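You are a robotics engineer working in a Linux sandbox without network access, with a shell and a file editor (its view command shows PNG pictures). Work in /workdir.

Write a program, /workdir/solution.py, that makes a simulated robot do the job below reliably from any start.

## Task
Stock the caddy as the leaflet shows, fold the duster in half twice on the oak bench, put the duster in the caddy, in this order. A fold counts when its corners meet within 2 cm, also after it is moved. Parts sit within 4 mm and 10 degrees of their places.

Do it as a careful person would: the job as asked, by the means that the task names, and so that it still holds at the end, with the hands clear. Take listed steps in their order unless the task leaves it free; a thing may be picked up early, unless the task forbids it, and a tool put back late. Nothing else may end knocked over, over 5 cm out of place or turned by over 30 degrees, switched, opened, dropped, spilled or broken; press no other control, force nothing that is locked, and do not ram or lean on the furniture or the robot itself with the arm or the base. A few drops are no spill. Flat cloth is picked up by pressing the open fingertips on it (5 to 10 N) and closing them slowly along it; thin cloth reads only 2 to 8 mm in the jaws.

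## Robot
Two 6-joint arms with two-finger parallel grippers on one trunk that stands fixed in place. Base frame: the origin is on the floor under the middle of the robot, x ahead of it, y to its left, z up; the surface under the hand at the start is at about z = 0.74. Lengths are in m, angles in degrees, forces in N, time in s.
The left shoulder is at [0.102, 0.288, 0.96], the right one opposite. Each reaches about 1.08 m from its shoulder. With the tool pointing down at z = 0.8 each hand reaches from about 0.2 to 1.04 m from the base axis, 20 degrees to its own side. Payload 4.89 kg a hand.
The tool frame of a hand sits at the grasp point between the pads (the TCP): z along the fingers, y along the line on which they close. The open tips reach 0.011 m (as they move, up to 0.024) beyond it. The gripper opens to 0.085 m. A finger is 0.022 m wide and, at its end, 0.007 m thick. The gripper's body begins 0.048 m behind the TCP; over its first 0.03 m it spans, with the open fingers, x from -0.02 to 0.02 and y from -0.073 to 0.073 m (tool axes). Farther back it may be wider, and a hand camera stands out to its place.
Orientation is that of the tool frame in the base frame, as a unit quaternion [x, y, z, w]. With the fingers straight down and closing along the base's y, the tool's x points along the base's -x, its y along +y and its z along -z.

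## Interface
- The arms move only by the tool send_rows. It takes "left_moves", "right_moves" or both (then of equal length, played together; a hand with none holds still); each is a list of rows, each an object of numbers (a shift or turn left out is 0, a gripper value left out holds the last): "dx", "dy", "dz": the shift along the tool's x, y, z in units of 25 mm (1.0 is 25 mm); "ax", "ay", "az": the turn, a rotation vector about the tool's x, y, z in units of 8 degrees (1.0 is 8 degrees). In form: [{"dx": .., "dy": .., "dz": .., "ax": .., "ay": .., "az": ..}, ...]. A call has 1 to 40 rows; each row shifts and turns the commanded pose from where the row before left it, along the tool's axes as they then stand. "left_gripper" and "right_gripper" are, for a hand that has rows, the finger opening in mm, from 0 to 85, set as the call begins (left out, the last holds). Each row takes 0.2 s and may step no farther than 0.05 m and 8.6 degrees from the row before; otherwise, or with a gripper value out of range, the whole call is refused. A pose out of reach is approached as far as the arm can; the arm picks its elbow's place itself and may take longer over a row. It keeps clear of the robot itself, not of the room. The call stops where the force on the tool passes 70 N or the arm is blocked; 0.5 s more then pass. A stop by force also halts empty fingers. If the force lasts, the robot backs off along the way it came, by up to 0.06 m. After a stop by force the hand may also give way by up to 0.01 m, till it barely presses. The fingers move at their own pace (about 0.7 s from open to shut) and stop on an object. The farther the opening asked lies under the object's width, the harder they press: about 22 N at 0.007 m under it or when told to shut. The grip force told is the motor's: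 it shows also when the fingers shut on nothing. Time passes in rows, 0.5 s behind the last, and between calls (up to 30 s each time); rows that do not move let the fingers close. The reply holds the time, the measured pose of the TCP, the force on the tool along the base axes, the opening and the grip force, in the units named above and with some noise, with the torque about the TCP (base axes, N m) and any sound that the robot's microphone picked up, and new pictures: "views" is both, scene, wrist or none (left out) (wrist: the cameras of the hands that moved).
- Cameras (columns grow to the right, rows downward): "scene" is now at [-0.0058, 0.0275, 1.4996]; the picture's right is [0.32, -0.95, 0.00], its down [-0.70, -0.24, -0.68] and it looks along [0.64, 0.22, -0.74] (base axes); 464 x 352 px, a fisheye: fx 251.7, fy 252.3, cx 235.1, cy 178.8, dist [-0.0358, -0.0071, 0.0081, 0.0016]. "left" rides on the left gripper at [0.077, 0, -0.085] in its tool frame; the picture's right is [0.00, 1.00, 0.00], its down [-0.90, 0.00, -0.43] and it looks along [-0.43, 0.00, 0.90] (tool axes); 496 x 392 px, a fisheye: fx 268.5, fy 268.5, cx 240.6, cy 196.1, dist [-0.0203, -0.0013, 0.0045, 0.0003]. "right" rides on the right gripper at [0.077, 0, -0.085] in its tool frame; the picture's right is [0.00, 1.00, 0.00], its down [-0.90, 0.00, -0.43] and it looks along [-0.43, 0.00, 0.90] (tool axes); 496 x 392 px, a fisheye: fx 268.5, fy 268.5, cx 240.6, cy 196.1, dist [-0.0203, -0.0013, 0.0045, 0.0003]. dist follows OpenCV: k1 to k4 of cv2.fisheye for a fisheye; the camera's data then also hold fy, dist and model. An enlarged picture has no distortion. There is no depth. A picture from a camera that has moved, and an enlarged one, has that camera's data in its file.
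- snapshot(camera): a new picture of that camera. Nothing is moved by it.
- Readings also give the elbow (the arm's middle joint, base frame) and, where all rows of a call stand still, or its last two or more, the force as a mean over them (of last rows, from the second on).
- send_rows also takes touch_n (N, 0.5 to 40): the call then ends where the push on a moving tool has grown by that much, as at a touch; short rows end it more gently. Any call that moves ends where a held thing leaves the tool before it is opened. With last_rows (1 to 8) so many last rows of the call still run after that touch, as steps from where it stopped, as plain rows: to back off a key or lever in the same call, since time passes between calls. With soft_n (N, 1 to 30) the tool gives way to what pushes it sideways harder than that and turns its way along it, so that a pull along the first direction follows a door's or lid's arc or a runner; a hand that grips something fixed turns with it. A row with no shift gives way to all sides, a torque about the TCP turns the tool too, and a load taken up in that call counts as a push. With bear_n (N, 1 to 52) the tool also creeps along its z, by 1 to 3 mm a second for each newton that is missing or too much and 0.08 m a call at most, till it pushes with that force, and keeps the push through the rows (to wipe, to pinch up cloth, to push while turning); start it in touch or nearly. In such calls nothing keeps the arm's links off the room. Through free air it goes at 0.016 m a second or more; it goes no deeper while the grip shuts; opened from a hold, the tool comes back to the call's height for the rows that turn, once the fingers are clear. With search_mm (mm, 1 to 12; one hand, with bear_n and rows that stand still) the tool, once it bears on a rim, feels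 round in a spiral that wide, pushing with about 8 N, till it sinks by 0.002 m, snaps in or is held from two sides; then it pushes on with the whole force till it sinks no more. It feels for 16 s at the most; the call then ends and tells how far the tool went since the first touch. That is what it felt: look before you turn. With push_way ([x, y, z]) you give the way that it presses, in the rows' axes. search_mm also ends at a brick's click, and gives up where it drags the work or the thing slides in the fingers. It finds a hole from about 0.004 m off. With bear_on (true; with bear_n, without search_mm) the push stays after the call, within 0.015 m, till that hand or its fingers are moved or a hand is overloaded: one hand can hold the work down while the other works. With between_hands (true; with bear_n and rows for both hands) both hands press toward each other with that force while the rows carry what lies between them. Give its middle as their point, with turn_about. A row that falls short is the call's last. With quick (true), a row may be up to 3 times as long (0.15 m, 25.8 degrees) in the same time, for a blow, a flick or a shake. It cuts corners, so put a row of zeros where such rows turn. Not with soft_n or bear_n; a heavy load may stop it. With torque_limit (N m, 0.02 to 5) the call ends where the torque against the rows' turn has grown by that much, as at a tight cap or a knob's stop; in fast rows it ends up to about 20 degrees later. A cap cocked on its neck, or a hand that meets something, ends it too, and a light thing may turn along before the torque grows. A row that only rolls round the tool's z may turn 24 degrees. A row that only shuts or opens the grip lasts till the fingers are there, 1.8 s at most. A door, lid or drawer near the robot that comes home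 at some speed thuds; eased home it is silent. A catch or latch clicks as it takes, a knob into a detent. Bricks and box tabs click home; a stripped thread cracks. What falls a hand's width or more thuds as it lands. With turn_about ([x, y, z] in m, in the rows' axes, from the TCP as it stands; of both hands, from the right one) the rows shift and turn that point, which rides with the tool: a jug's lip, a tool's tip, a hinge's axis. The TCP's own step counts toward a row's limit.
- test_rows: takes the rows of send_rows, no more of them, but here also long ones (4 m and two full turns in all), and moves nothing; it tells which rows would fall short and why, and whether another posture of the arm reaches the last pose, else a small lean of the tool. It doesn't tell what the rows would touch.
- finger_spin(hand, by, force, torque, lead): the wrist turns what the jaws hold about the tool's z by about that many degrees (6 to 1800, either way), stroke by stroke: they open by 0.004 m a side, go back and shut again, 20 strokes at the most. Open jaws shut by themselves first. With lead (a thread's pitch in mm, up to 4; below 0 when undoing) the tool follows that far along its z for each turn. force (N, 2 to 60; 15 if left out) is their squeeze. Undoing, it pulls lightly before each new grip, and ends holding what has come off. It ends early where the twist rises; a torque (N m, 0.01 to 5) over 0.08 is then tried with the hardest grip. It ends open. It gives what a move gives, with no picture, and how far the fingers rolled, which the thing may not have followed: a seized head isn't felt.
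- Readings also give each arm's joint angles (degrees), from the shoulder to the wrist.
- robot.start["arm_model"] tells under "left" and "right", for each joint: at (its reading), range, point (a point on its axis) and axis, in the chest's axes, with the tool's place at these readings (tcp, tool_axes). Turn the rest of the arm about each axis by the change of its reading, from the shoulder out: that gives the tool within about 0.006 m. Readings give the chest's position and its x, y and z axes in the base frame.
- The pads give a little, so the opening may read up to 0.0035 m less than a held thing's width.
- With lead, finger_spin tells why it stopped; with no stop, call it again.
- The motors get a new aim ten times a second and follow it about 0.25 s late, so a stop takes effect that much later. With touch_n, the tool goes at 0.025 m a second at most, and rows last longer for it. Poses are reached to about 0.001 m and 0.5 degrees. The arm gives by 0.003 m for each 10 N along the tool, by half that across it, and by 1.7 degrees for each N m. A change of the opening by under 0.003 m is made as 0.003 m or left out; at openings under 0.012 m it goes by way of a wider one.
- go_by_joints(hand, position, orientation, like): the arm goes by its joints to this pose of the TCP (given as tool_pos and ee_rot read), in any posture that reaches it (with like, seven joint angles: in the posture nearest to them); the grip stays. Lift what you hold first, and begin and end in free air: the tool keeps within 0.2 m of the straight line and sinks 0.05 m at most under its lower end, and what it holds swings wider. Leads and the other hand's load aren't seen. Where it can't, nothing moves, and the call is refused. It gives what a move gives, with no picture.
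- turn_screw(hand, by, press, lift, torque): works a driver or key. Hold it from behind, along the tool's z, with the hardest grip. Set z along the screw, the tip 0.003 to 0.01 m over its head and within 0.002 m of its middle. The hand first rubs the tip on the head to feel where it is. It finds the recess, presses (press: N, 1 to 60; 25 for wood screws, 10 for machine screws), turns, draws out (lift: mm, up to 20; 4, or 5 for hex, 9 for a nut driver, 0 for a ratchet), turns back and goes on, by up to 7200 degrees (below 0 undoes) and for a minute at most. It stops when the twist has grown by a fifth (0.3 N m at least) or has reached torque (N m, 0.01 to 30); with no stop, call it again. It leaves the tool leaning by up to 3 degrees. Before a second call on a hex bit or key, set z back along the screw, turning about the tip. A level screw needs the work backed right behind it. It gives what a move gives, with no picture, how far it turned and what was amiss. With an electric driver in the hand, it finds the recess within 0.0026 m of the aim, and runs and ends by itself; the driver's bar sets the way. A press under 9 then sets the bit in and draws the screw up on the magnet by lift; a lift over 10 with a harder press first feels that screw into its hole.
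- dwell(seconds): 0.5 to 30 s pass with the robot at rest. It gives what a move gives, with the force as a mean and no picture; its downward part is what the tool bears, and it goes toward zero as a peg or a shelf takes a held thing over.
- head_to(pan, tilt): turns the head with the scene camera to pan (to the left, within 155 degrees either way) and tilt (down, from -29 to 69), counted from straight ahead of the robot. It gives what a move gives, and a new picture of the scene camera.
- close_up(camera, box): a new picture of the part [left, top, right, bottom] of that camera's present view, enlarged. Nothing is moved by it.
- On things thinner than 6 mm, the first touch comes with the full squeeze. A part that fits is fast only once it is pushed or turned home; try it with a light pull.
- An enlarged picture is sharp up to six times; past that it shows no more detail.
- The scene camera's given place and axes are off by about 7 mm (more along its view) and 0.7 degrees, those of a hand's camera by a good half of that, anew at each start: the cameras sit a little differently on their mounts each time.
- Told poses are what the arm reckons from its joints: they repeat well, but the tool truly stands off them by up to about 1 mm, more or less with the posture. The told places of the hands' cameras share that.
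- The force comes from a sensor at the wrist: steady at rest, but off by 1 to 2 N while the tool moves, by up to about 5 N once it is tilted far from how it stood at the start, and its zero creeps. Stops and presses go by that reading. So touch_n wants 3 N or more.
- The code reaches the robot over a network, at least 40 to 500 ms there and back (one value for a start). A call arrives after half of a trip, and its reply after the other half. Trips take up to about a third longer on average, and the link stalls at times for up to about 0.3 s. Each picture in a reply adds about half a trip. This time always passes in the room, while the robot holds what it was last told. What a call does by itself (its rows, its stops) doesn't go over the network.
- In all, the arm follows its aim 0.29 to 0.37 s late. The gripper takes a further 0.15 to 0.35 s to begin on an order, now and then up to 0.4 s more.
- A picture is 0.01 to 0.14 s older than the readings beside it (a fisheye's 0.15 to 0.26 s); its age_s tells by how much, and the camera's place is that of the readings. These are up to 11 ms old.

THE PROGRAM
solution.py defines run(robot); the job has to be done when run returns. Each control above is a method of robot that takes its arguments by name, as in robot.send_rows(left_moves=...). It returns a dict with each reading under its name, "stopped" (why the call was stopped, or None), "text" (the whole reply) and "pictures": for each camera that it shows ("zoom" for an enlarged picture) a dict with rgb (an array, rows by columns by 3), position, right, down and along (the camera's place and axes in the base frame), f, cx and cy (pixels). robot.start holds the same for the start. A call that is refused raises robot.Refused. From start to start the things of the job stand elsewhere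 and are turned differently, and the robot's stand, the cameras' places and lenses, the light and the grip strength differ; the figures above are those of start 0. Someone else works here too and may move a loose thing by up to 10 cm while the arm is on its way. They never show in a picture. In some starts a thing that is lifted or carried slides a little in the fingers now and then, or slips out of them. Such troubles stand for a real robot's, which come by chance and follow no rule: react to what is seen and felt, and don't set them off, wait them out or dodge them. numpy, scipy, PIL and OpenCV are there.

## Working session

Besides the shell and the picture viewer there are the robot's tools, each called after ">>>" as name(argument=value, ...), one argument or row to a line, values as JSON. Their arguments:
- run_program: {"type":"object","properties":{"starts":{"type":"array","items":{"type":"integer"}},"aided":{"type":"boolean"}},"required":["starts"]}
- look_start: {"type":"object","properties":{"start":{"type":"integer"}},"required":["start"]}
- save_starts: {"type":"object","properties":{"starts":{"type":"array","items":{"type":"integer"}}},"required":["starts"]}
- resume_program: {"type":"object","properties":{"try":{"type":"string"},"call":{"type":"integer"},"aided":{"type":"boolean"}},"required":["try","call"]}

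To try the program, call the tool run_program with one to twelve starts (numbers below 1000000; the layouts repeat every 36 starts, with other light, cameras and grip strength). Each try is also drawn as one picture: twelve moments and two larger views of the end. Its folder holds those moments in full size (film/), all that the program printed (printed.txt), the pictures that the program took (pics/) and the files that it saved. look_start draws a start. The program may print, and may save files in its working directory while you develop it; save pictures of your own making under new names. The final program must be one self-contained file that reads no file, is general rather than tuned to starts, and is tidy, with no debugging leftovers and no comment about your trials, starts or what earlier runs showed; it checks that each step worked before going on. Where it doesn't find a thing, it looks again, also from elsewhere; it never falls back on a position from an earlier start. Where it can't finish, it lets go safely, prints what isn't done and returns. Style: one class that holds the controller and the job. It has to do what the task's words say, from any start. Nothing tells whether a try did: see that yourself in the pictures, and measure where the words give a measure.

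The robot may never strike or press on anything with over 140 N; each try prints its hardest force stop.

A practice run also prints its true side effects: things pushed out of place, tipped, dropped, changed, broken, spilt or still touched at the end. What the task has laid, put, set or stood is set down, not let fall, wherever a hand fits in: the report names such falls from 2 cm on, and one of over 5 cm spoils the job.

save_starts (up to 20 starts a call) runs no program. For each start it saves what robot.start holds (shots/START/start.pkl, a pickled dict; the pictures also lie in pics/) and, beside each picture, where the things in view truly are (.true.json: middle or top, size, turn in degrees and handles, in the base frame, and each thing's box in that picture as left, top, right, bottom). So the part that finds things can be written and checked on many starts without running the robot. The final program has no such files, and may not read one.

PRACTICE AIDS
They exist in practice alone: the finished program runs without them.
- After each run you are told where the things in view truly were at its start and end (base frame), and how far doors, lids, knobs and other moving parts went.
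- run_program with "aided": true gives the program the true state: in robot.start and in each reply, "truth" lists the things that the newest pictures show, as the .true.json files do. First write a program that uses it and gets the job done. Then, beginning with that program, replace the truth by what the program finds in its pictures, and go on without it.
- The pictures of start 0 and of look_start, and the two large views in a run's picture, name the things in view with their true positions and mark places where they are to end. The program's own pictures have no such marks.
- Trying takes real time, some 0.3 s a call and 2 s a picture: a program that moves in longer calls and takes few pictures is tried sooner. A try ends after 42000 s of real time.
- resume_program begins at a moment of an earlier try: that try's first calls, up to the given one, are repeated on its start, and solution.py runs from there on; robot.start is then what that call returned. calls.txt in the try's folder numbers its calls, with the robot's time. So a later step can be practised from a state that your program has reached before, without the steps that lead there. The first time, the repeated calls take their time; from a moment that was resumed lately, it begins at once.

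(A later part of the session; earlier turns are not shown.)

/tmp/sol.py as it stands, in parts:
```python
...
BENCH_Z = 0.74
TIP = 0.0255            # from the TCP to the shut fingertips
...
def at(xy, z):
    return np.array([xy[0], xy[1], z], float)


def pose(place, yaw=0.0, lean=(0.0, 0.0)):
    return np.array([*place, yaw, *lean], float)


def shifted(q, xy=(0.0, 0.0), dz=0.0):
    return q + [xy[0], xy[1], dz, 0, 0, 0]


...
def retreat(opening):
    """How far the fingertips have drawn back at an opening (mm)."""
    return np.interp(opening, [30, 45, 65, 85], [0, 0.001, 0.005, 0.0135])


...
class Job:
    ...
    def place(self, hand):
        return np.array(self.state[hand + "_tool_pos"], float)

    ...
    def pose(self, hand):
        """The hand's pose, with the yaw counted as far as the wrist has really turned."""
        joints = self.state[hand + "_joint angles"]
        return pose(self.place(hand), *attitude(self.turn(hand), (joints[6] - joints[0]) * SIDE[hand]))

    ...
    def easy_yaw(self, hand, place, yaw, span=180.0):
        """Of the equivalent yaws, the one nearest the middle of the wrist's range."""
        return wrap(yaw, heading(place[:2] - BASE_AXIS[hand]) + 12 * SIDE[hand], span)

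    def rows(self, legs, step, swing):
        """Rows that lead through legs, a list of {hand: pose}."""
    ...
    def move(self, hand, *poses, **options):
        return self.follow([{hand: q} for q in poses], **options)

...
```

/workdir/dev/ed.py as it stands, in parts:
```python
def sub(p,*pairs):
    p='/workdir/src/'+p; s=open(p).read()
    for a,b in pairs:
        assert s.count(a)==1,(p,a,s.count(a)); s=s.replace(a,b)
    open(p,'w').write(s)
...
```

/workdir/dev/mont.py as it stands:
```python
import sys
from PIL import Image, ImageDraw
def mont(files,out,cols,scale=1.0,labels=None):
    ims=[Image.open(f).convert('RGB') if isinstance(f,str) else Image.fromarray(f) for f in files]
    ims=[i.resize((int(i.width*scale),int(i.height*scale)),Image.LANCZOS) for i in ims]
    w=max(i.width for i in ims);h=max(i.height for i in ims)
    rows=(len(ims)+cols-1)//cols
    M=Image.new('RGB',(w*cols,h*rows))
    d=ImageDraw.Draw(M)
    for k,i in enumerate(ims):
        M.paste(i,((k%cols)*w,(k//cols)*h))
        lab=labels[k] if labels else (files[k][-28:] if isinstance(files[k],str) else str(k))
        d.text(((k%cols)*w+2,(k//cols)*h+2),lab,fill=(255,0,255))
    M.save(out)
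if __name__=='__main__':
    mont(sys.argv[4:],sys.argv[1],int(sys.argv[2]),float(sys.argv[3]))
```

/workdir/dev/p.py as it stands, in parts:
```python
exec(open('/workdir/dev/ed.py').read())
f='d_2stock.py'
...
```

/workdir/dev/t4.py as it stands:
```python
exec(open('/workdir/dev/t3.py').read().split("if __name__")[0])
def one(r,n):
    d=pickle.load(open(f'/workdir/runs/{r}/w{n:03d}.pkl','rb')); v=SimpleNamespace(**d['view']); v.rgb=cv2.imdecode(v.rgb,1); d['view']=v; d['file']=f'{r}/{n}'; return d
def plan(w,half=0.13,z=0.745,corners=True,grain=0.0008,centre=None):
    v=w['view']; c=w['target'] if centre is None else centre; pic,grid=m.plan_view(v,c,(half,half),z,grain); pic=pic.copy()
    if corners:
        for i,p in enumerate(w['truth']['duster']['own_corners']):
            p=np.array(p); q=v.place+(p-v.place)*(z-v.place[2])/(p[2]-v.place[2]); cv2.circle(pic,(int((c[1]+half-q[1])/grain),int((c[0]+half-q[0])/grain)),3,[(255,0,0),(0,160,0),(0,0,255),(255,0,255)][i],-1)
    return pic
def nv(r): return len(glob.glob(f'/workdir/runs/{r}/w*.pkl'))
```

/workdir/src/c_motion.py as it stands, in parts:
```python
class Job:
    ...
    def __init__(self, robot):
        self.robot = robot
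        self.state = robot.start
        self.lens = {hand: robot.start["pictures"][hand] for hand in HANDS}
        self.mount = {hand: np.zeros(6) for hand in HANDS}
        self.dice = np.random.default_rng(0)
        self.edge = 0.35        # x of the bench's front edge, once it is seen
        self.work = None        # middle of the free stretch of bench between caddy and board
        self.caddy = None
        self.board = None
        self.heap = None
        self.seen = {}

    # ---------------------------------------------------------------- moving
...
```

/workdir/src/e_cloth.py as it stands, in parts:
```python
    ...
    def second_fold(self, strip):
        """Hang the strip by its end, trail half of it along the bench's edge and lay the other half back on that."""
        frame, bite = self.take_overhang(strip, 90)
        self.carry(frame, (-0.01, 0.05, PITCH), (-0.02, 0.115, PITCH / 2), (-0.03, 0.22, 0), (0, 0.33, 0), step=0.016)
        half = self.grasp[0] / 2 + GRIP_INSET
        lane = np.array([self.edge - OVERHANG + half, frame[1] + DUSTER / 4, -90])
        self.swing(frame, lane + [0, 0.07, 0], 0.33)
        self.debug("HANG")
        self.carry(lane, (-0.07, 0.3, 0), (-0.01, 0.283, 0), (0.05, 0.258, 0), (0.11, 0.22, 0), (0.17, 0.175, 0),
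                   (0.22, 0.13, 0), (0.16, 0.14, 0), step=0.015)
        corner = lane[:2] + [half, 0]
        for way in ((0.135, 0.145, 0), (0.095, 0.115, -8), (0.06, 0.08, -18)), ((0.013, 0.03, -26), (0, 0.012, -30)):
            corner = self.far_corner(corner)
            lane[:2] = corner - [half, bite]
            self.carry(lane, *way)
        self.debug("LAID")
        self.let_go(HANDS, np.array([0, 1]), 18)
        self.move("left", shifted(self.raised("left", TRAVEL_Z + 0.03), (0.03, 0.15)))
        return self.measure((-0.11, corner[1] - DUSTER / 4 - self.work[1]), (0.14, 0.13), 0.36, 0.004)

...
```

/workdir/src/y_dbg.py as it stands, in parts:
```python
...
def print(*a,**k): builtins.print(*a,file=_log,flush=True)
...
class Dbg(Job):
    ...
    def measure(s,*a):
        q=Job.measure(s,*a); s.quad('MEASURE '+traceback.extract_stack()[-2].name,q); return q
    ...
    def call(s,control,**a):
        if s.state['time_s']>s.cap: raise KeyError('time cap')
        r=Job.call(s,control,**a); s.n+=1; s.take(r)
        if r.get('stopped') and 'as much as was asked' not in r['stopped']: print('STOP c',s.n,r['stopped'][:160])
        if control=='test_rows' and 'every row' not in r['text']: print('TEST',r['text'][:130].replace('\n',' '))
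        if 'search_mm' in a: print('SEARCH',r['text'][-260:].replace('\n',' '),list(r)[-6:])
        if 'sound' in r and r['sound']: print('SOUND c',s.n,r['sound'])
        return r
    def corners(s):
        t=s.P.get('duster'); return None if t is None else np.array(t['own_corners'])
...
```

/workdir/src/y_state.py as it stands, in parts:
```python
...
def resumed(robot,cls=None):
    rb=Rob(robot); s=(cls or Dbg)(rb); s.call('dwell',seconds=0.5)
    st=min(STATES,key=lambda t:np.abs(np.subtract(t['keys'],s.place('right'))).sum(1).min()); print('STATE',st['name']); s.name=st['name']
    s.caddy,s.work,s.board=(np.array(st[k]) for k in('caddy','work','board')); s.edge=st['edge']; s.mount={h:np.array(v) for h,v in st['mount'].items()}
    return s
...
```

```bash
cd /workdir && cat src/f_job.py src/y_dbg.py src/z4.py src/z5.py src/z6.py src/y_state.py | cut -c1-260; cat dev/v.py dev/mk2.sh
```

```text
    # ---------------------------------------------------------------- the job

    def lay_down_duster(self):
        """Put the duster back on the bench from wherever the hands have it, and clear the hands."""
        self.wait(HANDS, 3)
        keeper = next(iter(self.holding()), None)
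        for hand in HANDS:
            if hand != keeper:
                self.wait([hand], 3, grip=max(30, self.opening(hand) * 1000 - 1))
                self.move(hand, shifted(self.pose(hand), (-0.015, 0.03 * SIDE[hand]), 0.04), step=0.02)
                self.park(hand)
        if keeper:
            self.trail_out(keeper)

    def fold_and_stow(self):
        for _ in range(4):
            try:
                return self.stow(self.second_fold(self.first_fold(self.spread_out())))
            except Mishap as mishap:
                print(f"Folding anew: {mishap}.")
                self.lay_down_duster()
        raise Trouble("the duster could not be folded and put away")

import pickle, time, builtins, traceback
from PIL import Image
np.set_printoptions(precision=4,suppress=True,linewidth=200)
_log=open('log.txt','w')
def print(*a,**k): builtins.print(*a,file=_log,flush=True)
TN={'brush':'stubby brush'}
def mm(v): return np.round(np.array(v)*1000,1).tolist()
_locate=locate_part
def locate_part(views,part):
    s=Dbg.me; t0=time.time(); f=_locate(views,part); t=s.P.get(TN.get(part.name,part.name)); o=f'  LOC {part.name} '
    if f is not None:
        c=f.foot+f.axis*part.heights[-1]/2; o+=f'c {mm(c)} tilt {np.degrees(np.arccos(f.axis[2])):.0f} hd {heading(f.axis):.0f} q {np.round(f.quality,2)} tot {f.total:.0f}'
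        if t: o+=f" ERR {mm(c-t['centre'])} truetilt {t['tilt']}"
    print(o,f'{time.time()-t0:.1f}s'); return f
class Dbg(Job):
    n=0; k=0; truth=None; tag='it'; t0=time.time(); P={}; nv=0
    def __init__(s,robot):
        Job.__init__(s,robot); Dbg.me=s; s.take(robot.start)
    def take(s,r):
        if r.get('truth') is not None:
            s.truth=r['truth']
            for t in s.truth:
                if 'top' in t: continue
                old=s.P.get(t['name'])
                if old and 'centre' in t and np.linalg.norm(np.subtract(old['centre'],t['centre']))>0.003: print('   truth:',t['name'],t['centre'],'tilt',t.get('tilt'),'yaw',t.get('yaw'),'c',s.n)
                s.P[t['name']]=t
    def debug(s,*a):
        if a[0]=='INHAND':
            _,hold,seat,best,steady,area=a; h=hold.hand; t=s.P.get(TN.get(s.cur.name,s.cur.name)); o=''
            if t: o='truemid-exp '+str(mm(s.turn(h).inv().apply(np.array(t['centre'])-s.place(h))-hold.foot-hold.axis*s.cur.heights[-1]/2))+f" tilt {t['tilt']}"
            print('INHAND',s.cur.name[:5],'ang',round(hold.angle),'d',mm(seat['foot']-hold.foot),round(seat['angle']-hold.angle),f'best {best/area:.2f} gain {(best-steady)/area:.2f}',o,'w',s.nv)
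        elif a[0]=='FAR':
            C=s.corners(); print('FAR',mm(a[1]),None if C is None else mm((C-s.work)[np.argsort(C[:,2])[:2]]))
        elif a[0]=='SHEET': s.quad('SHEET',a[1])
        elif a[0]=='JAWS':
            for h in HANDS[:1]:
                v=s.call('close_up',camera=h,box=[160,160,320,290])['pictures']['zoom']; s.k+=1; Image.fromarray(v['rgb']).save(f's{s.k:02d}_{a[0]}{h}.png')
            print(a[0],np.round(1000*(s.corners()-s.place('right'))).astype(int).tolist(),s.place('right'),s.place('left'))
        elif a[0] in('HANG','LAID'):
            v=s.call('close_up',camera='right',box=[60,40,430,390])['pictures']['zoom']; s.k+=1; Image.fromarray(v['rgb']).save(f's{s.k:02d}_{a[0]}.png'); C=s.corners(); D=np.linalg.norm(C[:,None]-C,axis=-1)*1000
            print(a[0],np.round(1000*(C-s.place('right'))).astype(int).tolist(),'D',np.round([D[0,1],D[1,2],D[2,3],D[3,0],D[0,2],D[1,3]]).astype(int).tolist(),'c',s.n)
        else: print(*a)
    cap=2500; wide=50; low=True
    def quad(s,tag,q):
        C=s.corners(); o=f"{tag} edges {mm(q.edges)} stray {mm(q.stray)} gaps {mm(q.gaps)} rel {mm(q.corners-s.work[:2])}"
        if C is not None:
            D=np.linalg.norm(C[:,None]-C,axis=-1)*1000
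            o+=f"\n     TRUE {mm(C-s.work)} d01,12,23,30,02,13 {np.round([D[0,1],D[1,2],D[2,3],D[3,0],D[0,2],D[1,3]]).astype(int).tolist()}"
        print(o,s.stamp())
    def survey(s,*a,**k):
        r=Job.survey(s,*a,**k); t=s.P.get('duster'); print('SURVEY area %.4f'%r[1],t and t.get('open'),s.stamp()); return r
    def measure(s,*a):
        q=Job.measure(s,*a); s.quad('MEASURE '+traceback.extract_stack()[-2].name,q); return q
    def pinch(s,grips,*a,**k):
        r=Job.pinch(s,grips,*a,**k); C=s.corners()
        print('PINCH',{h:(mm(sp-s.work[:2]),round(y),round(s.opening(h)*1000,1),None if C is None else round(1000*np.hypot(*(C[:,:2]-sp).T).min())) for h,(sp,y,*_) in grips.items()},r,s.stamp()); return r
    def has_slid(s,hold,part):
        s.cur=part; s.hold0=SimpleNamespace(**vars(hold)); return Job.has_slid(s,hold,part)
    def call(s,control,**a):
        if s.state['time_s']>s.cap: raise KeyError('time cap')
        r=Job.call(s,control,**a); s.n+=1; s.take(r)
        if r.get('stopped') and 'as much as was asked' not in r['stopped']: print('STOP c',s.n,r['stopped'][:160])
        if control=='test_rows' and 'every row' not in r['text']: print('TEST',r['text'][:130].replace('\n',' '))
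        if 'search_mm' in a: print('SEARCH',r['text'][-260:].replace('\n',' '),list(r)[-6:])
        if 'sound' in r and r['sound']: print('SOUND c',s.n,r['sound'])
        return r
    def corners(s):
        t=s.P.get('duster'); return None if t is None else np.array(t['own_corners'])
    def follow(s,legs,**k):
        ok=Job.follow(s,legs,**k)
        if not ok and not k.get('bear_n') and not (k.get('touch_n') and s.state['stopped']): print('SHORT c',s.n,{h:mm(s.place(h)-q[:3]) for h,q in legs[-1].items()},[l[:230] for l in s.state['text'].split('\n') if 'short' in l or 'reach' in l or ' arm' in l][
        return ok
    def enlarge(s,hand,target,half):
        s.v=v=Job.enlarge(s,hand,target,half); s.nv+=1
        d=dict(vars(v),rgb=cv2.imencode('.png',v.rgb)[1])
        pickle.dump(dict(view=d,truth=dict(s.P),fresh=[t['name'] for t in s.truth or []],by=[f.name for f in traceback.extract_stack()[-5:-1]],hand=hand,target=target,half=half,call=s.n,hold=getattr(s,'hold0',None),part=getattr(s,'cur',PARTS[0]).hole,caddy=s.c
        return v
    def stamp(s): return f"t {s.state['time_s']:.0f} real {time.time()-s.t0:.0f} c {s.n} w {s.nv}"
    def tr(s,name,key='centre'): return s.P.get(name,{}).get(key)
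    def calibrate(s,hand):
        r=Job.calibrate(s,hand); m=s.mount[hand]; print('CAL',hand,r,mm(m[:3]),np.round(np.degrees(m[3:]),2),'caddy',s.caddy,s.tr('caddy'),s.stamp()); return r
    def find_caddy(s,*a,**k):
        r=Job.find_caddy(s,*a,**k); print('CADDY',s.caddy,s.tr('caddy'),s.stamp()); return r
    def map_bench(s):
        Job.map_bench(s); print('MAP edge-caddy',round(s.edge-s.caddy[0],4),'work',s.work,'board',None if s.board is None else s.board.mean(0),s.tr('cleaning job board'),s.stamp())
    def scan(s,hand,centre,half,parts):
        print('SCAN',hand,centre,half,s.stamp()); return Job.scan(s,hand,centre,half,parts)
    def pick(s,part,fit,check):
        r=Job.pick(s,part,fit,check); print('PICK',part.name,r and (r.hand,round(r.angle),s.opening(r.hand),s.pose(r.hand).round(3)),s.stamp()); return r
    def release(s,hand,part):
        print('RELEASE',hand,s.pose(hand).round(4),s.state[hand+'_wrist_force'],s.opening(hand),s.stamp()); Job.release(s,hand,part)
    def insert(s,hold,part):
        r=Job.insert(s,hold,part); print('INSERT',part.name,r,s.stamp()); return r

def run(robot):
    s=Dbg(robot); s.cap=1000
    try:
        s.take_bearings()
        try: s.stock(); print('STOCKED',s.stamp())
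        except Trouble as e: print('TROUBLE',e)
        s.cap=s.state['time_s']+600
        s.find_caddy(); s.map_bench(); s.fold_and_stow(); print('DONE',s.stamp()); print('missing',[p.name for p in s.missing_parts()]); s.park(*HANDS)
    except (Trouble,KeyError) as e: print('TROUBLE',e)
    except Exception: print(traceback.format_exc())
def run(robot):
    s=resumed(robot); s.cap=s.state['time_s']+500
    try:
        s.stow(s.second_fold(s.measure((s.edge+0.137-s.work[0],s.place('right')[1]-s.work[1]),(0.2,0.13),0.42,0.002))); print('DONE',s.stamp())
    except Exception: print(traceback.format_exc()[-400:])
def box(x0,x1,y0,y1):
    c=np.array([[x0,y1],[x0,y0],[x1,y0],[x1,y1]]); return fit_quad(np.vstack([np.linspace(c[i-1],c[i],100) for i in range(4)]))
class Air(Dbg):
    up=0.07
    def holding(s,hands=HANDS): return list(hands)
    def debug(s,*a): pass
    def pinch(s,grips,*a,**k): s.follow(s.approach(grips,BENCH_Z+TIP+0.01),grip=0); return list(grips)
    def let_go(s,hands,away,o=0): s.follow([{h:shifted(s.pose(h),away*0.015,0.1) for h in hands}]); print('letgo',s.n)
    def measure(s,*w): s.park('left'); s.y=w[0][1]+s.work[1]; return box(s.edge-0.021,s.edge+0.29,s.y-0.079,s.y+0.079)
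    def far_corner(s): return np.array([s.edge+0.132,s.y+0.079])
    def tow(s,legs,**k): s.follow(legs,**k)
    def rows(s,legs,*a):
        return Job.rows(s,legs,*a)
    def follow(s,legs,**k):
        legs=[{h:np.r_[q[:2],max(q[2],0.83) if q[0]>s.edge+0.05 else q[2],q[3:]] for h,q in l.items()} for l in legs]
        t=s.state['time_s']; k.pop('touch_n',0); ok=Dbg.follow(s,legs,**k)
        bad=[l[:160] for l in s.state['text'].split('\n') if 'out of reach' in l or 'other arm' in l]
        if bad: print('c',s.n,traceback.extract_stack()[-3].name,traceback.extract_stack()[-2].name,bad)
        s.j=max(getattr(s,'j',0),s.state['left_joint angles'][3],s.state['right_joint angles'][3])
        return True
def run(robot):
    s=Air(robot); s.cap=900
    try:
        c=[t for t in robot.start['truth'] if t['name']=='caddy' and 'centre' in t][0]['centre']
        s.caddy=np.array([c[0],c[1],0]); s.edge=c[0]-0.189; s.work=np.array([s.edge+0.168,c[1]+0.336,0.74]); print('work',s.work)
        s.park('left','right',grip=0); w=s.work
        q=s.first_fold(box(w[0]-0.15,w[0]+0.16,w[1]-0.157,w[1]+0.157)); print('F1',s.j)
        q=s.second_fold(q); print('F2',s.j); s.stow(q); print('DONE',s.j,s.stamp())
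    except Exception: print(traceback.format_exc())
STATES=[{'name': '028_start202', 'keys': [[0.5798, 0.012, 1.0278], [0.5797, 0.0133, 0.9707], [0.5836, -0.3244, 0.9958]], 'caddy': [0.54812, -0.32418, -0.2275], 'work': [0.52662, 0.01259, 0.74], 'edge': 0.35861560242464363, 'board': [[0.42712000012397766, 0.242
class Rob:
    def __init__(s,r): s.r=r; s.start=dict(r.start); s.start['pictures']={h:r.snapshot(camera=h)['pictures'][h] for h in HANDS}
    def __getattr__(s,k): return getattr(s.r,k)
def resumed(robot,cls=None):
    rb=Rob(robot); s=(cls or Dbg)(rb); s.call('dwell',seconds=0.5)
    st=min(STATES,key=lambda t:np.abs(np.subtract(t['keys'],s.place('right'))).sum(1).min()); print('STATE',st['name']); s.name=st['name']
    s.caddy,s.work,s.board=(np.array(st[k]) for k in('caddy','work','board')); s.edge=st['edge']; s.mount={h:np.array(v) for h,v in st['mount'].items()}
    return s
def shot(s,tag,hand=None,half=0.13,dz=-0.08):
    """scene zoom on what hangs under the right hand; true corners in the tool frame"""
    c=s.place('right')+[0,0,dz]
    if hand: v=s.enlarge(hand,c,(half,)*3)
    else:
        if not hasattr(s,'scene'): s.scene=s.call('snapshot',camera='scene')['pictures']['scene']
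        p=s.scene; w=SimpleNamespace(dist=p['dist'],place=np.array(p['position']),axes=np.c_[p['right'],p['down'],p['along']],focus=np.array([p['f'],p['fy']]),centre=np.array([p['cx'],p['cy']]))
        px=project(w,c); b=np.clip([px[0]-55,px[1]-50,px[0]+55,px[1]+50],0,[464,352,464,352]).astype(int).tolist(); v=SimpleNamespace(rgb=s.call('close_up',camera='scene',box=b)['pictures']['zoom']['rgb'])
    s.k+=1; Image.fromarray(v.rgb).save(f's{s.k:02d}_{tag}.png'); C=s.corners()
    print('SHOT',tag,np.round(1000*(C-s.place('right'))).astype(int).tolist(),'maxd',round(1000*np.linalg.norm(C[:,None]-C,axis=-1).max()))
exec(open('/workdir/dev/t4.py').read())
from PIL import Image
import sys,re; sys.path.insert(0,'/workdir/dev')
from mont import mont
F=[]
for pat in sys.argv[1:]:
  for p in sorted(glob.glob(f'/workdir/runs/{pat}*')):
    r=p.split('/')[-1]
    for l in open(p+'/log.txt'):
        if 'truth:' in l or l.startswith(('SURVEY','MEASURE run')): continue
        print(re.sub(r' rel .*','',l.rstrip())[:260])
    F+=[cv2.resize(np.array(Image.open(f).convert('RGB')),(400,360)) for f in sorted(glob.glob(p+'/s[0-9]*.png'))]+[cv2.resize(plan(one(r,k),0.19),(360,360)) for k in range(2,nv(r)+1)]
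mont(F,"/tmp/a.png",min(len(F),5),0.68)
#!/bin/bash
cd /workdir/src; cat a_head.py $(ls b_*.py 2>/dev/null) c_motion.py $(ls d_*.py 2>/dev/null) e_cloth.py $(ls f_*.py 2>/dev/null) "$@" > ../solution.py; python3 -m py_compile ../solution.py
```

```bash
cd /workdir && python - <<'E'
exec(open('/workdir/dev/ed.py').read())
sub('c_motion.py',("        self.heap = None\n","        self.heap = None\n        self.grasp = None       # span and yaw of the two hands that hold an edge of the duster\n"))
sub('e_cloth.py',("((0.135, 0.145, 0), (0.095, 0.115, -8), (0.06, 0.08, -18)), ((0.013, 0.03, -26), (0, 0.012, -30))","((0.135, 0.145, 0), (0.095, 0.115, -8), (0.06, 0.08, -16)), ((0.013, 0.03, -18), (0, 0.012, -18))"))
E
bash dev/mk2.sh y_dbg.py y_state.py z5.py; grep -v "truth:" runs/059_*/log.txt | cut -c1-250
```

```text
STATE 028_start202
SURVEY area 0.0502 None t 243 real 5 c 3 w 1
MEASURE run edges [158.8, 316.5, 161.7, 310.6] stray 5.5 gaps [4.7, 1.2, 1.1, 5.0] rel [[-185.2, 63.3], [-191.0, -95.4], [125.4, -98.9], [125.3, 62.8]]
     TRUE [[-190.6, 56.4, -13.0], [-191.6, 58.4, -4.0], [123.4, 57.4, 4.0], [119.4, 55.4, 2.0]] d01,12,23,30,02,13 [9, 315, 5, 310, 314, 311] t 243 real 5 c 3 w 1
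JUT [21.5, 27.5]
JAWS [[1, 137, -1], [0, 139, 2], [304, 143, -23], [300, 141, -25]] [ 0.343  -0.0743  0.7679] [0.3434 0.0633 0.7681]
HANG [[139, 0, 1], [138, 0, 3], [142, 6, -314], [137, 11, -316]] D [2, 317, 7, 317, 315, 319] c 16
FAR [-28.5, 69.4] [[-28.6, 55.4, 1.0], [-44.6, 67.4, 4.0]]
FAR [-29.0, 67.9] [[-28.6, 55.4, 1.0], [-44.6, 67.4, 4.0]]
SHORT c 21 {'left': [0.1, -15.1, 18.1], 'right': [-0.2, -17.9, 23.1]} ['right hand out of reach, approached as far as the arm can: row 6 (row 6: the arm would meet the other arm; short by 0.006 m and 1.0 degrees)']
y(lane, *way)
    ~~~~~~~~~~^^^^^^^^^^^^
  File "solution.py", line 1215, in carry
    self.tow([self.clasp(frame, *stop) for stop in way], step=step, rest=2)
    ~~~~~~~~^^^^^^^^^^^^^^^^^^^^^^^^^^^^^^^^^^^^^^^^^^^^^^^^^^^^^^^^^^^^^^^
  File "solution.py", line 1039, in tow
    raise Mishap("the duster slipped or could not be carried")
<run_path>.Mishap: the duster slipped or could not be carried
```

>>> resume_program(
  try="049_start202",
  call=94,
  aided=true,
)

```text
start 202: the program ran to its end; ended at 342 s after 45 calls; force stops 0; side effects: duster is still touched; picture: runs/060_start202/film.png
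truly, at the start (base frame, m): stubby brush middle [0.493, 0.339, 0.786], turned 45.0 degrees; air puffer middle [0.668, 0.241, 0.795], turned -75.0 degrees; cleaner bottle middle [0.543, 0.32, 0.785], turned -101.0 degrees; swab tube middle [0.654, 0.387, 0.783], turned -114.0 degrees; duster middle [0.606, -0.007, 0.757], its own corners [[0.545, -0.045, 0.741], [0.492, 0.009, 0.744], [0.672, -0.014, 0.741], [0.618, -0.083, 0.746]], 25% lying open; oak bench top [0.678, -0.02, 0.74], turned -90.0 degrees; caddy top [0.521, -0.325, 0.746], turned -90.0 degrees; caddy middle [0.548, -0.325, 0.755], turned -90.0 degrees; cleaning job board middle [0.548, 0.315, 0.744], turned -90.0 degrees; leaflet middle [0.863, 0.05, 0.873], turned -95.0 degrees
truly, at the end (base frame, m): stubby brush middle [0.493, 0.339, 0.786], turned 45.0 degrees; air puffer middle [0.668, 0.241, 0.795], turned -75.0 degrees; cleaner bottle middle [0.543, 0.32, 0.785], turned -101.0 degrees; swab tube middle [0.654, 0.387, 0.783], turned -114.0 degrees; duster middle [0.524, -0.218, 0.814], its own corners [[0.443, -0.202, 0.744], [0.447, -0.193, 0.744], [0.465, -0.201, 0.741], [0.45, -0.204, 0.751]], 7% lying open; oak bench top [0.678, -0.02, 0.74], turned -90.0 degrees; caddy top [0.521, -0.325, 0.746], turned -90.0 degrees; caddy middle [0.548, -0.325, 0.755], turned -90.0 degrees; leaflet middle [0.863, 0.05, 0.873], turned -95.0 degrees
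```

```bash
cd /workdir && python dev/v.py 060_
```

```text
STATE 028_start202
     TRUE [[-190.6, 56.4, -13.0], [-191.6, 58.4, -4.0], [123.4, 57.4, 4.0], [119.4, 55.4, 2.0]] d01,12,23,30,02,13 [9, 315, 5, 310, 314, 311] t 243 real 5 c 3 w 1
JUT [21.5, 27.5]
JAWS [[0, 136, -1], [-1, 139, 2], [304, 143, -23], [300, 142, -25]] [ 0.3426 -0.0741  0.7679] [0.343  0.0634 0.768 ]
HANG [[139, 1, -1], [138, 0, 1], [142, 6, -316], [137, 13, -317]] D [2, 317, 9, 316, 315, 318] c 16
FAR [-30.5, 67.4] [[-30.6, 55.4, 1.0], [-43.6, 65.4, 4.0]]
FAR [-31.0, 65.9] [[-30.6, 55.4, 1.0], [-43.6, 65.4, 4.0]]
LAID [[138, 0, -1], [137, 0, 2], [149, 4, -35], [135, 15, -32]] D [3, 39, 18, 35, 36, 37] c 22
MEASURE second_fold edges [162.1, 162.8, 161.6, 160.3] stray 2.9 gaps [0.1, 2.4, 1.1, 3.5]
     TRUE [[-36.6, 72.4, 1.0], [-35.6, 72.4, 8.0], [-29.6, 56.4, 1.0], [-42.6, 67.4, 1.0]] d01,12,23,30,02,13 [7, 18, 17, 8, 17, 11] t 306 real 197 c 29 w 4
JUT [24.5, 27.5]
JAWS [[135, 150, -27], [135, 147, -22], [145, 133, -27], [129, 145, -27]] [ 0.3426 -0.0631  0.7679] [0.3433 0.0768 0.7698]
HANG [[1, 150, -150], [7, 146, -150], [-1, 125, -168], [-1, 144, -144]] D [7, 29, 31, 9, 31, 9] c 41
SHORT c 43 {'left': [0.9, 142.2, 104.7], 'right': [0.7, 147.0, 109.4]} ['right hand out of reach, approached as far as the arm can: row 9 (row 9: the arm would meet the other arm; short by 0.006 m and 1.0 degrees)']
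^^^^^^^^^^^^^^^^^^^^^^^^^^^^^^^^^^^^^^^^
  File "solution.py", line 1216, in carry
    self.tow([self.clasp(frame, *stop) for stop in way], step=step, rest=2)
    ~~~~~~~~^^^^^^^^^^^^^^^^^^^^^^^^^^^^^^^^^^^^^^^^^^^^^^^^^^^^^^^^^^^^^^^
  File "solution.py", line 1040, in tow
    raise Mishap("the duster slipped or could not be carried")
<run_path>.Mishap: the duster slipped or could not be carried
```

View /tmp/a.png

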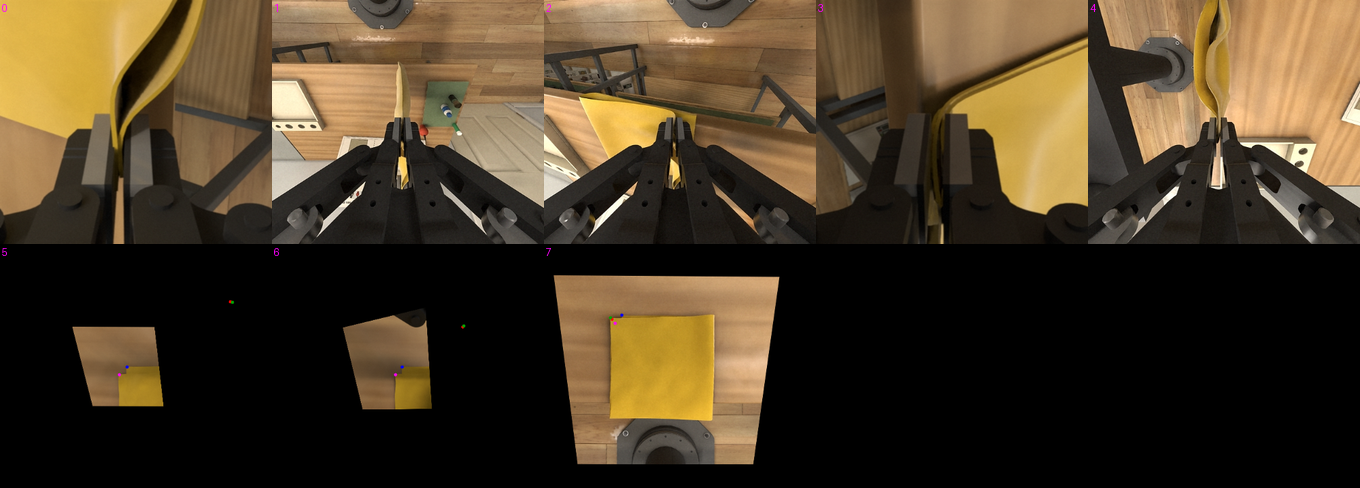

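```bash
cd /workdir && cp src/e_cloth.py dev/e_cloth_s.txt && sed -n '/def far_corner/,$p' dev/e_cloth_classic.txt; grep -v "truth:" runs/056_*/log.txt | cut -c1-220 | head -8; sed -n '/def stow/,$p' runs/045_start140/solution.py 2>/dev/null | head -22; ls runs/045_start140 | grep -v '^w' | head -20
```

```text
    def far_corner(self):
        """The far left corner of the strip, seen by the left hand while it holds the near end."""
        target = at([self.edge + 0.15, self.place("left")[1] - 0.01], BENCH_Z + 0.003)
        picture, grid = plan_view(self.enlarge("left", target, (0.07, 0.06, 0)), target, (0.07, 0.06), target[2])
        outline, area = largest_outline(is_duster(picture), grid)
        if area < 0.0012:
            raise Mishap("the far end of the duster is not where it should be")
        self.debug("FAR", corner_of(outline, [1, 1]) - self.work[:2])
        return corner_of(outline, [1, 1])

    def second_fold(self, strip):
        """Lift the near end of the strip, draw the far end up to half way and lay the one on the other."""
        line, bite = self.take_overhang(strip)
        self.tow([self.clasp(line, -0.01, 0.05, PITCH), self.clasp(line, -0.03, 0.115, PITCH / 2)], step=0.015)
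        height = 0.175
        for _ in range(3):
            self.tow([self.clasp(line, -0.045, height, 0)], step=0.012, rest=2)
            excess = self.far_corner()[0] - (self.edge - 0.028 + DUSTER / 2)
            if excess < 0.003:
                break
            height += excess
        self.debug("HANG")
        for way in ((-0.15, 0.15, 0), (0.2, 0.115, 5), (0.55, 0.075, 12)), ((0.9, 0.03, 18), (1, 0.012, 20)):
            x, y = self.far_corner() - line[0] - [bite, GRIP_INSET]
            self.tow([self.clasp(line + [0, y], share * x, z, pitch) for share, z, pitch in way], step=0.012, rest=2)
        self.debug("LAID")
        self.let_go(HANDS, np.array([1, 0]), 18)
        return self.measure((-0.11, line.mean(0)[1] - self.work[1]), (0.14, 0.13), 0.36, 0.004)

    def stow(self, packet):
        """Hang the packet by its crease and draw it over the caddy's left wall into the well, the same face up."""
        line, _ = self.take_overhang(packet)
        way = [(0, 0.05, PITCH), (0.025, 0.12, PITCH / 2), (0.05, 0.19, 0)]
        self.tow([self.clasp(line, *stop) for stop in way], step=0.015, rest=2)
        self.debug("HANG")
        well, slew = placed(self.caddy, WELL), self.caddy[2] + 90
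        here, there = line.mean(0) + [0.05, 0], well + 0.15 * direction(slew)

        def turned(middle, angle):
            return placed([*middle, angle], line - line.mean(0))

        self.tow([self.clasp(turned(here + (there - here) * t, slew * t), 0, 0.19, 0, slew * t)
                  for t in np.linspace(0, 1, 16)], step=0.012, rest=3)
        way = [(0.15, 0.17, 0), (0.135, 0.15, 0), (0.075, 0.105, 8), (0.015, 0.06, 15), (-0.047, 0.02, 18)]
        self.tow([self.clasp(turned(well, slew), *stop, slew) for stop in way], step=0.012, rest=1)
        self.debug("LAID")
        self.let_go(HANDS, -direction(slew), 20)
        self.move("left", shifted(self.raised("left", TRAVEL_Z + 0.03), (-0.03, 0.15)))
        return self.measure(well - self.work[:2], (0.097, 0.11), 0.36, 0.01)
STATE 045_start140
SURVEY area 0.0254 None t 823 real 4 c 3 w 1
MEASURE run edges [159.4, 156.9, 161.8, 159.4] stray 3.6 gaps [4.0, 2.5, 4.9, 3.0] rel [[-188.2, -14.2], [-187.1, -173.6], [-30.4, -180.7], [-28.9, -18.9]]
     TRUE [[-32.3, -26.5, 1.0], [-38.3, -30.5, 15.0], [-27.3, -24.5, 6.0], [-36.3, -20.5, 1.0]] d01,12,23,30,02,13 [16, 15, 11, 7, 7, 17] t 823 real 4 c 3 w 1
JUT [20.5, 19.5]
J [[-32.3, -26.5, 1.0], [-38.3, -30.5, 15.0], [-27.3, -24.5, 6.0], [-36.3, -20.5, 1.0]] [24.7, 138.3, 1.2]
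J [[-32.3, -26.5, 1.0], [-38.3, -30.5, 15.0], [-27.3, -24.5, 6.0], [-36.3, -20.5, 1.0]] [24.7, 138.5, 13.5]
J [[-32.3, -26.5, 1.0], [-38.3, -30.5, 15.0], [-27.3, -24.5, 6.0], [-36.3, -20.5, 1.0]] [25.1, 138.5, 21.5]
    def stow(self, packet):
        """Hang the packet by its crease and draw it over the caddy's near wall into the well."""
        line, bite = self.take_overhang(packet)
        way = [(0.02, 0.05, PITCH), (0.04, 0.12, PITCH / 2), (0.05, 0.18, 0)]
        self.tow([self.clasp(line, *stop) for stop in way], step=0.015, rest=2)
        half = (line[0] - line[1])[1] / 2
        rim = placed(self.caddy, [[0, half], [0, -half]])
        way = [(-0.175, 0.17, 0), (-0.16, 0.15, 0), (-0.1, 0.105, 0), (-0.04, 0.06, -4), (0.015, 0.022, -8)]
        self.tow([self.clasp(rim, *way[0])], step=0.025, rest=2)
        self.debug("HANG")
        self.tow([self.clasp(rim, *stop) for stop in way[1:]], step=0.012, rest=1)
        self.debug("LAID")
        self.let_go(HANDS, np.array([0, 0]), 20)
        return self.measure(placed(self.caddy, WELL) - self.work[:2], (0.097, 0.11), 0.36, 0.01)

    # ---------------------------------------------------------------- the job

    def lay_down_duster(self):
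        """Put the duster back on the bench from wherever the hands have it, and clear the hands."""
        self.wait(HANDS, 3)
        keeper = next(iter(self.holding()), None)
        for hand in HANDS:
calls.txt
film
film.png
log.txt
pics
printed.txt
s01_HANG.png
s02_LAID.png
s03_JAWSleft.png
s04_JAWSright.png
s05_JAWSleft.png
s06_JAWSright.png
s07_JAWSleft.png
s08_JAWSright.png
s09_HANG.png
s10_LAID.png
s11_JAWSleft.png
s12_JAWSright.png
s13_JAWSleft.png
s14_JAWSright.png
```

```bash
cd /workdir && python dev/mkres.py 045_start140 >/dev/null; cat > src/z8.py <<'E'
def run(robot):
    s=resumed(robot); s.cap=s.state['time_s']+300
    def rep(tag):
        s.call('close_up',camera='scene',box=[150,100,330,260]); C=s.corners(); D=np.linalg.norm(C[:,None]-C,axis=-1)*1000
        print(tag,np.round(1000*(C-s.work)).astype(int).tolist(),'D',np.round([D[0,1],D[1,2],D[2,3],D[3,0],D[0,2],D[1,3]]).astype(int).tolist(),s.pose('right').round(4),np.round(s.state['right_wrist_force'],1),s.n)
    try:
        q=s.measure((-0.11,s.place('right')[1]-s.work[1]),(0.14,0.13),0.36,0.004)
        c=q.corners.mean(0); h='right'; z=BENCH_Z+TIP-retreat(85)+0.008; F=4
        y0=s.easy_yaw(h,c,90)+0; y0=90
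        s.move(h,pose(at(c,0.88),y0),pose(at(c,z+0.012),y0),grip=85)
        s.move(h,pose(at(c,z),y0),step=0.004,bear_n=F,rest=2); rep('PRESS')
        def go(xy,yaw):
            r=s.rows([{h:pose(at(xy,s.place(h)[2]),yaw)}],0.008,5)[h]
            for i in range(0,len(r),40): s.call('send_rows',right_moves=r[i:i+40],bear_n=F)
        go(c+[0.07,0],y0); rep('SLID')
        go(c+[0.07,0],0); rep('T90')
        go(c+[0.07,0],-90); rep('T180')
        go(c+[0.0,0],-90); rep('BACK')
        s.move(h,shifted(s.pose(h),dz=0.1))
        q=s.measure((-0.11,c[1]-s.work[1]),(0.14,0.13),0.36,0.004)
    except Exception: print(traceback.format_exc()[-400:])
E
bash dev/mk2.sh y_dbg.py y_state.py z8.py; cut -c1-150 src/y_state.py | head -1
```

```text
STATES=[{'name': '045_start140', 'keys': [[0.5219, 0.1477, 0.8114], [0.5219, 0.1803, 0.7997], [0.5418, 0.1526, 0.8109], [0.5475, 0.1229, 0.8177], [0.5
```

>>> resume_program(
  try="045_start140",
  call=503,
  aided=true,
)

```text
start 140: the program ran to its end; ended at 849 s after 19 calls; force stops 0; side effects: none; picture: runs/061_start140/film.png
truly, at the start (base frame, m): stubby brush middle [0.759, 0.378, 0.752], turned -108.0 degrees; air puffer middle [0.475, 0.509, 0.795], turned -154.0 degrees; cleaner bottle middle [0.507, 0.423, 0.785], turned -124.0 degrees; swab tube middle [0.581, 0.51, 0.783], turned -35.0 degrees; duster middle [0.645, 0.172, 0.759], its own corners [[0.595, 0.13, 0.741], [0.547, 0.207, 0.742], [0.634, 0.152, 0.78], [0.736, 0.114, 0.748]], 20% lying open; oak bench top [0.728, 0.13, 0.74], turned -90.0 degrees; caddy top [0.571, -0.175, 0.746], turned -90.0 degrees; cleaning job board middle [0.598, 0.465, 0.744], turned -90.0 degrees; caddy middle [0.598, -0.175, 0.755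], turned -90.0 degrees
truly, at the end (base frame, m): stubby brush middle [0.7, -0.098, 0.791], turned -163.0 degrees; air puffer middle [0.7, -0.15, 0.8], turned 177.0 degrees; cleaner bottle middle [0.701, -0.203, 0.79], turned -127.0 degrees; swab tube middle [0.701, -0.252, 0.788], turned -172.0 degrees; duster middle [0.469, 0.065, 0.743], its own corners [[0.394, -0.006, 0.738], [0.399, -0.002, 0.753], [0.389, -0.008, 0.746], [0.398, -0.012, 0.74]], 27% lying open; oak bench top [0.728, 0.13, 0.74], turned -90.0 degrees; caddy top [0.572, -0.175, 0.746], turned -90.0 degrees; cleaning job board middle [0.598, 0.465, 0.744], turned -90.0 degrees; caddy middle [0.599, -0.175, 0.755], turned -90.0 degrees; leaflet middle [0.892, 0.238, 0.873], turned -90.0 degrees
```

```bash
cd /workdir && python dev/v.py 061_
```

```text
STATE 045_start140
     TRUE [[-32.3, -26.5, 1.0], [-38.3, -30.5, 15.0], [-27.3, -24.5, 6.0], [-36.3, -20.5, 1.0]] d01,12,23,30,02,13 [16, 15, 11, 7, 7, 17] t 823 real 5 c 3 w 1
PRESS [[-32, -27, 1], [-38, -30, 15], [-27, -24, 5], [-36, -21, 1]] D [16, 16, 10, 7, 7, 17] [ 0.4688  0.066   0.7552 90.1621 -0.1621 -0.0002] [-0.7 -0.8  3.8] 6
SLID [[36, -27, 1], [31, -31, 14], [41, -25, 5], [32, -21, 1]] D [14, 15, 11, 7, 7, 16] [ 0.5386  0.0654  0.7551 89.6758  0.      0.    ] [-1.7  0.6  3.9] 8
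T90 [[34, -173, 1], [30, -168, 14], [36, -178, 5], [40, -169, 1]] D [14, 15, 11, 7, 7, 16] [0.539  0.0655 0.7552 0.2292 0.     0.    ] [0.3 0.3 4.4] 10
T180 [[-113, -171, 1], [-108, -167, 13], [-118, -173, 5], [-109, -177, 1]] D [14, 14, 11, 7, 7, 16] [  0.539    0.0653   0.7552 -89.6758   0.0817  -0.2429] [ 0.3 -0.3  4.4] 12
BACK [[-182, -169, 0], [-178, -164, 13], [-188, -171, 5], [-178, -175, 1]] D [14, 15, 11, 7, 8, 16] [  0.4695   0.0666   0.7547 -90.4049  -0.0801   0.2432] [ 1.5 -0.5  3.9] 14
     TRUE [[-183.3, -168.5, -2.0], [-178.3, -164.5, 13.0], [-188.3, -170.5, 6.0], [-179.3, -174.5, 0.0]] d01,12,23,30,02,13 [16, 14, 12, 7, 10, 16] t 849 real 98 c 17 w 2
```

View /tmp/a.png

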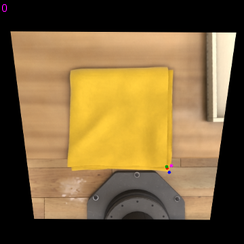

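```bash
cd /workdir; cat dev/cc.py | head -30; python dev/cc.py 045 | cut -c1-200
```

```text
import sys,glob,re,ast,numpy as np
for d in sorted(glob.glob('runs/'+sys.argv[1]+'*')):
    L=open(d+'/log.txt').read().split('\n'); print(d[5:])
    for i,l in enumerate(L):
        if l.startswith('MEASURE') and 'TRUE' in L[i+1]:
            C=np.array(ast.literal_eval(re.search(r'TRUE (\[\[.*?\]\])',L[i+1]).group(1))); tag=l.split()[1]
            e=re.search(r'edges (\[.*?\]) stray (\S+) gaps (\[.*?\])',l); E=np.round(ast.literal_eval(e.group(1))).astype(int).tolist()
            D=np.linalg.norm(C[:,None]-C,axis=-1)
            if tag=='first_fold':
                o=np.argsort(C[:,0]); pr=[sorted(o[:2],key=lambda k:C[k,2]),sorted(o[2:],key=lambda k:C[k,2])]
                print('  F1',*[f"{a}{b} d{np.round(C[b,:2]-C[a,:2]).astype(int).tolist()} z{C[a,2]:.0f},{C[b,2]:.0f}" for a,b in pr],E,e.group(2))
            else:
                m=C.mean(0); print('  F2' if tag=='second_fold' else '  ST',*[f"{k}:{C[k,0]-m[0]:.0f},{C[k,1]-m[1]:.0f},{C[k,2]:.0f}" for k in range(4)],f'max {D.max():.0f} xy {np.linalg.norm(C[:,None,:2]-C[:,:2],axis=-1).max():.0f}',E,e.group(2))
045_start116
  F1 01 d[7, -8] z-3,-3 23 d[-2, 11] z1,3 [156, 314, 161, 314] 5.6
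  F2 0:8,3,7 1:-9,-4,8 2:3,-5,2 3:-1,6,1 max 18 xy 18 [159, 156, 160, 160] 2.9
  ST 0:-5,-5,7 1:23,2,7 2:-9,-3,21 3:-8,5,14 max 35 xy 32 [158, 165, 157, 164] 4.8
045_start117
  F1 12 d[1, 19] z-4,-1 03 d[1, 8] z1,6 [155, 317, 158, 316] 4.4
  F2 0:1,-2,1 1:-7,-10,14 2:3,4,4 3:2,8,4 max 22 xy 20 [160, 158, 159, 157] 4.1
  ST 0:-14,-4,10 1:24,2,7 2:-2,-1,7 3:-8,3,7 max 38 xy 37 [156, 163, 158, 169] 6.8
045_start122
045_start124
  F1 03 d[8, 16] z-15,2 12 d[15, 5] z1,3 [155, 310, 158, 319] 10.3
  F2 0:8,-8,6 1:-14,0,1 2:-1,4,2 3:7,4,3 max 24 xy 24 [163, 156, 157, 164] 3.8
  ST 0:6,-1,7 1:0,-4,23 2:-4,3,9 3:-4,1,8 max 17 xy 11 [160, 159, 158, 162] 4.4
045_start140
  F1 21 d[4, -8] z-4,-3 30 d[3, -7] z1,1 [157, 317, 159, 315] 6.3
  F2 0:1,-1,1 1:-5,-5,15 2:6,1,6 3:-3,5,1 max 17 xy 13 [159, 157, 162, 159] 3.6
  ST 0:-12,-1,14 1:21,3,7 2:-4,-2,7 3:-6,0,13 max 34 xy 33 [154, 161, 159, 169] 4.7
045_start142
045_start154
  F1 32 d[-3, -6] z5,7 10 d[1, 7] z1,3 [155, 314, 160, 320] 5.6
  F2 0:1,4,3 1:-1,-2,1 2:-1,-4,10 3:1,1,10 max 11 xy 8 [159, 160, 161, 160] 4.5
045_start168
  F1 23 d[3, 10] z-6,-3 10 d[1, 11] z1,1 [154, 316, 158, 316] 6.7
  F2 0:-4,10,2 1:-5,-1,1 2:4,-10,7 3:5,0,5 max 22 xy 22 [158, 146, 165, 167] 8.9
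045_start184
  F1 12 d[-8, -19] z0,8 30 d[5, 1] z1,12 [154, 314, 160, 322] 5.8
  F2 0:2,3,10 1:0,3,11 2:1,-9,9 3:-3,3,1 max 15 xy 13 [160, 157, 158, 156] 3.6
  ST 0:-10,2,7 1:5,2,8 2:12,-2,7 3:-7,-2,11 max 22 xy 22 [156, 160, 159, 162] 4.0
045_start185
045_start193
  F1 10 d[-5, 18] z-6,-4 23 d[1, 15] z5,6 [157, 314, 156, 302] 8.0
  F2 0:41,49,7 1:-113,-136,-33 2:36,35,4 3:37,52,5 max 244 xy 241 [184, 136, 157, 169] 10.6
  ST 0:-24,60,7 1:100,-111,13 2:-50,-16,36 3:-27,68,9 max 220 xy 219 [193, 98, 141, 169] 48.1
045_start214
  F1 30 d[-7, 7] z-3,-2 12 d[1, -4] z1,1 [159, 311, 158, 314] 6.6
  F2 0:1,1,4 1:3,3,2 2:5,-1,1 3:-8,-3,8 max 15 xy 13 [160, 155, 158, 155] 2.9
  ST 0:-1,-2,7 1:-9,1,12 2:-14,-3,15 3:23,4,7 max 38 xy 38 [155, 161, 160, 172] 5.8
```

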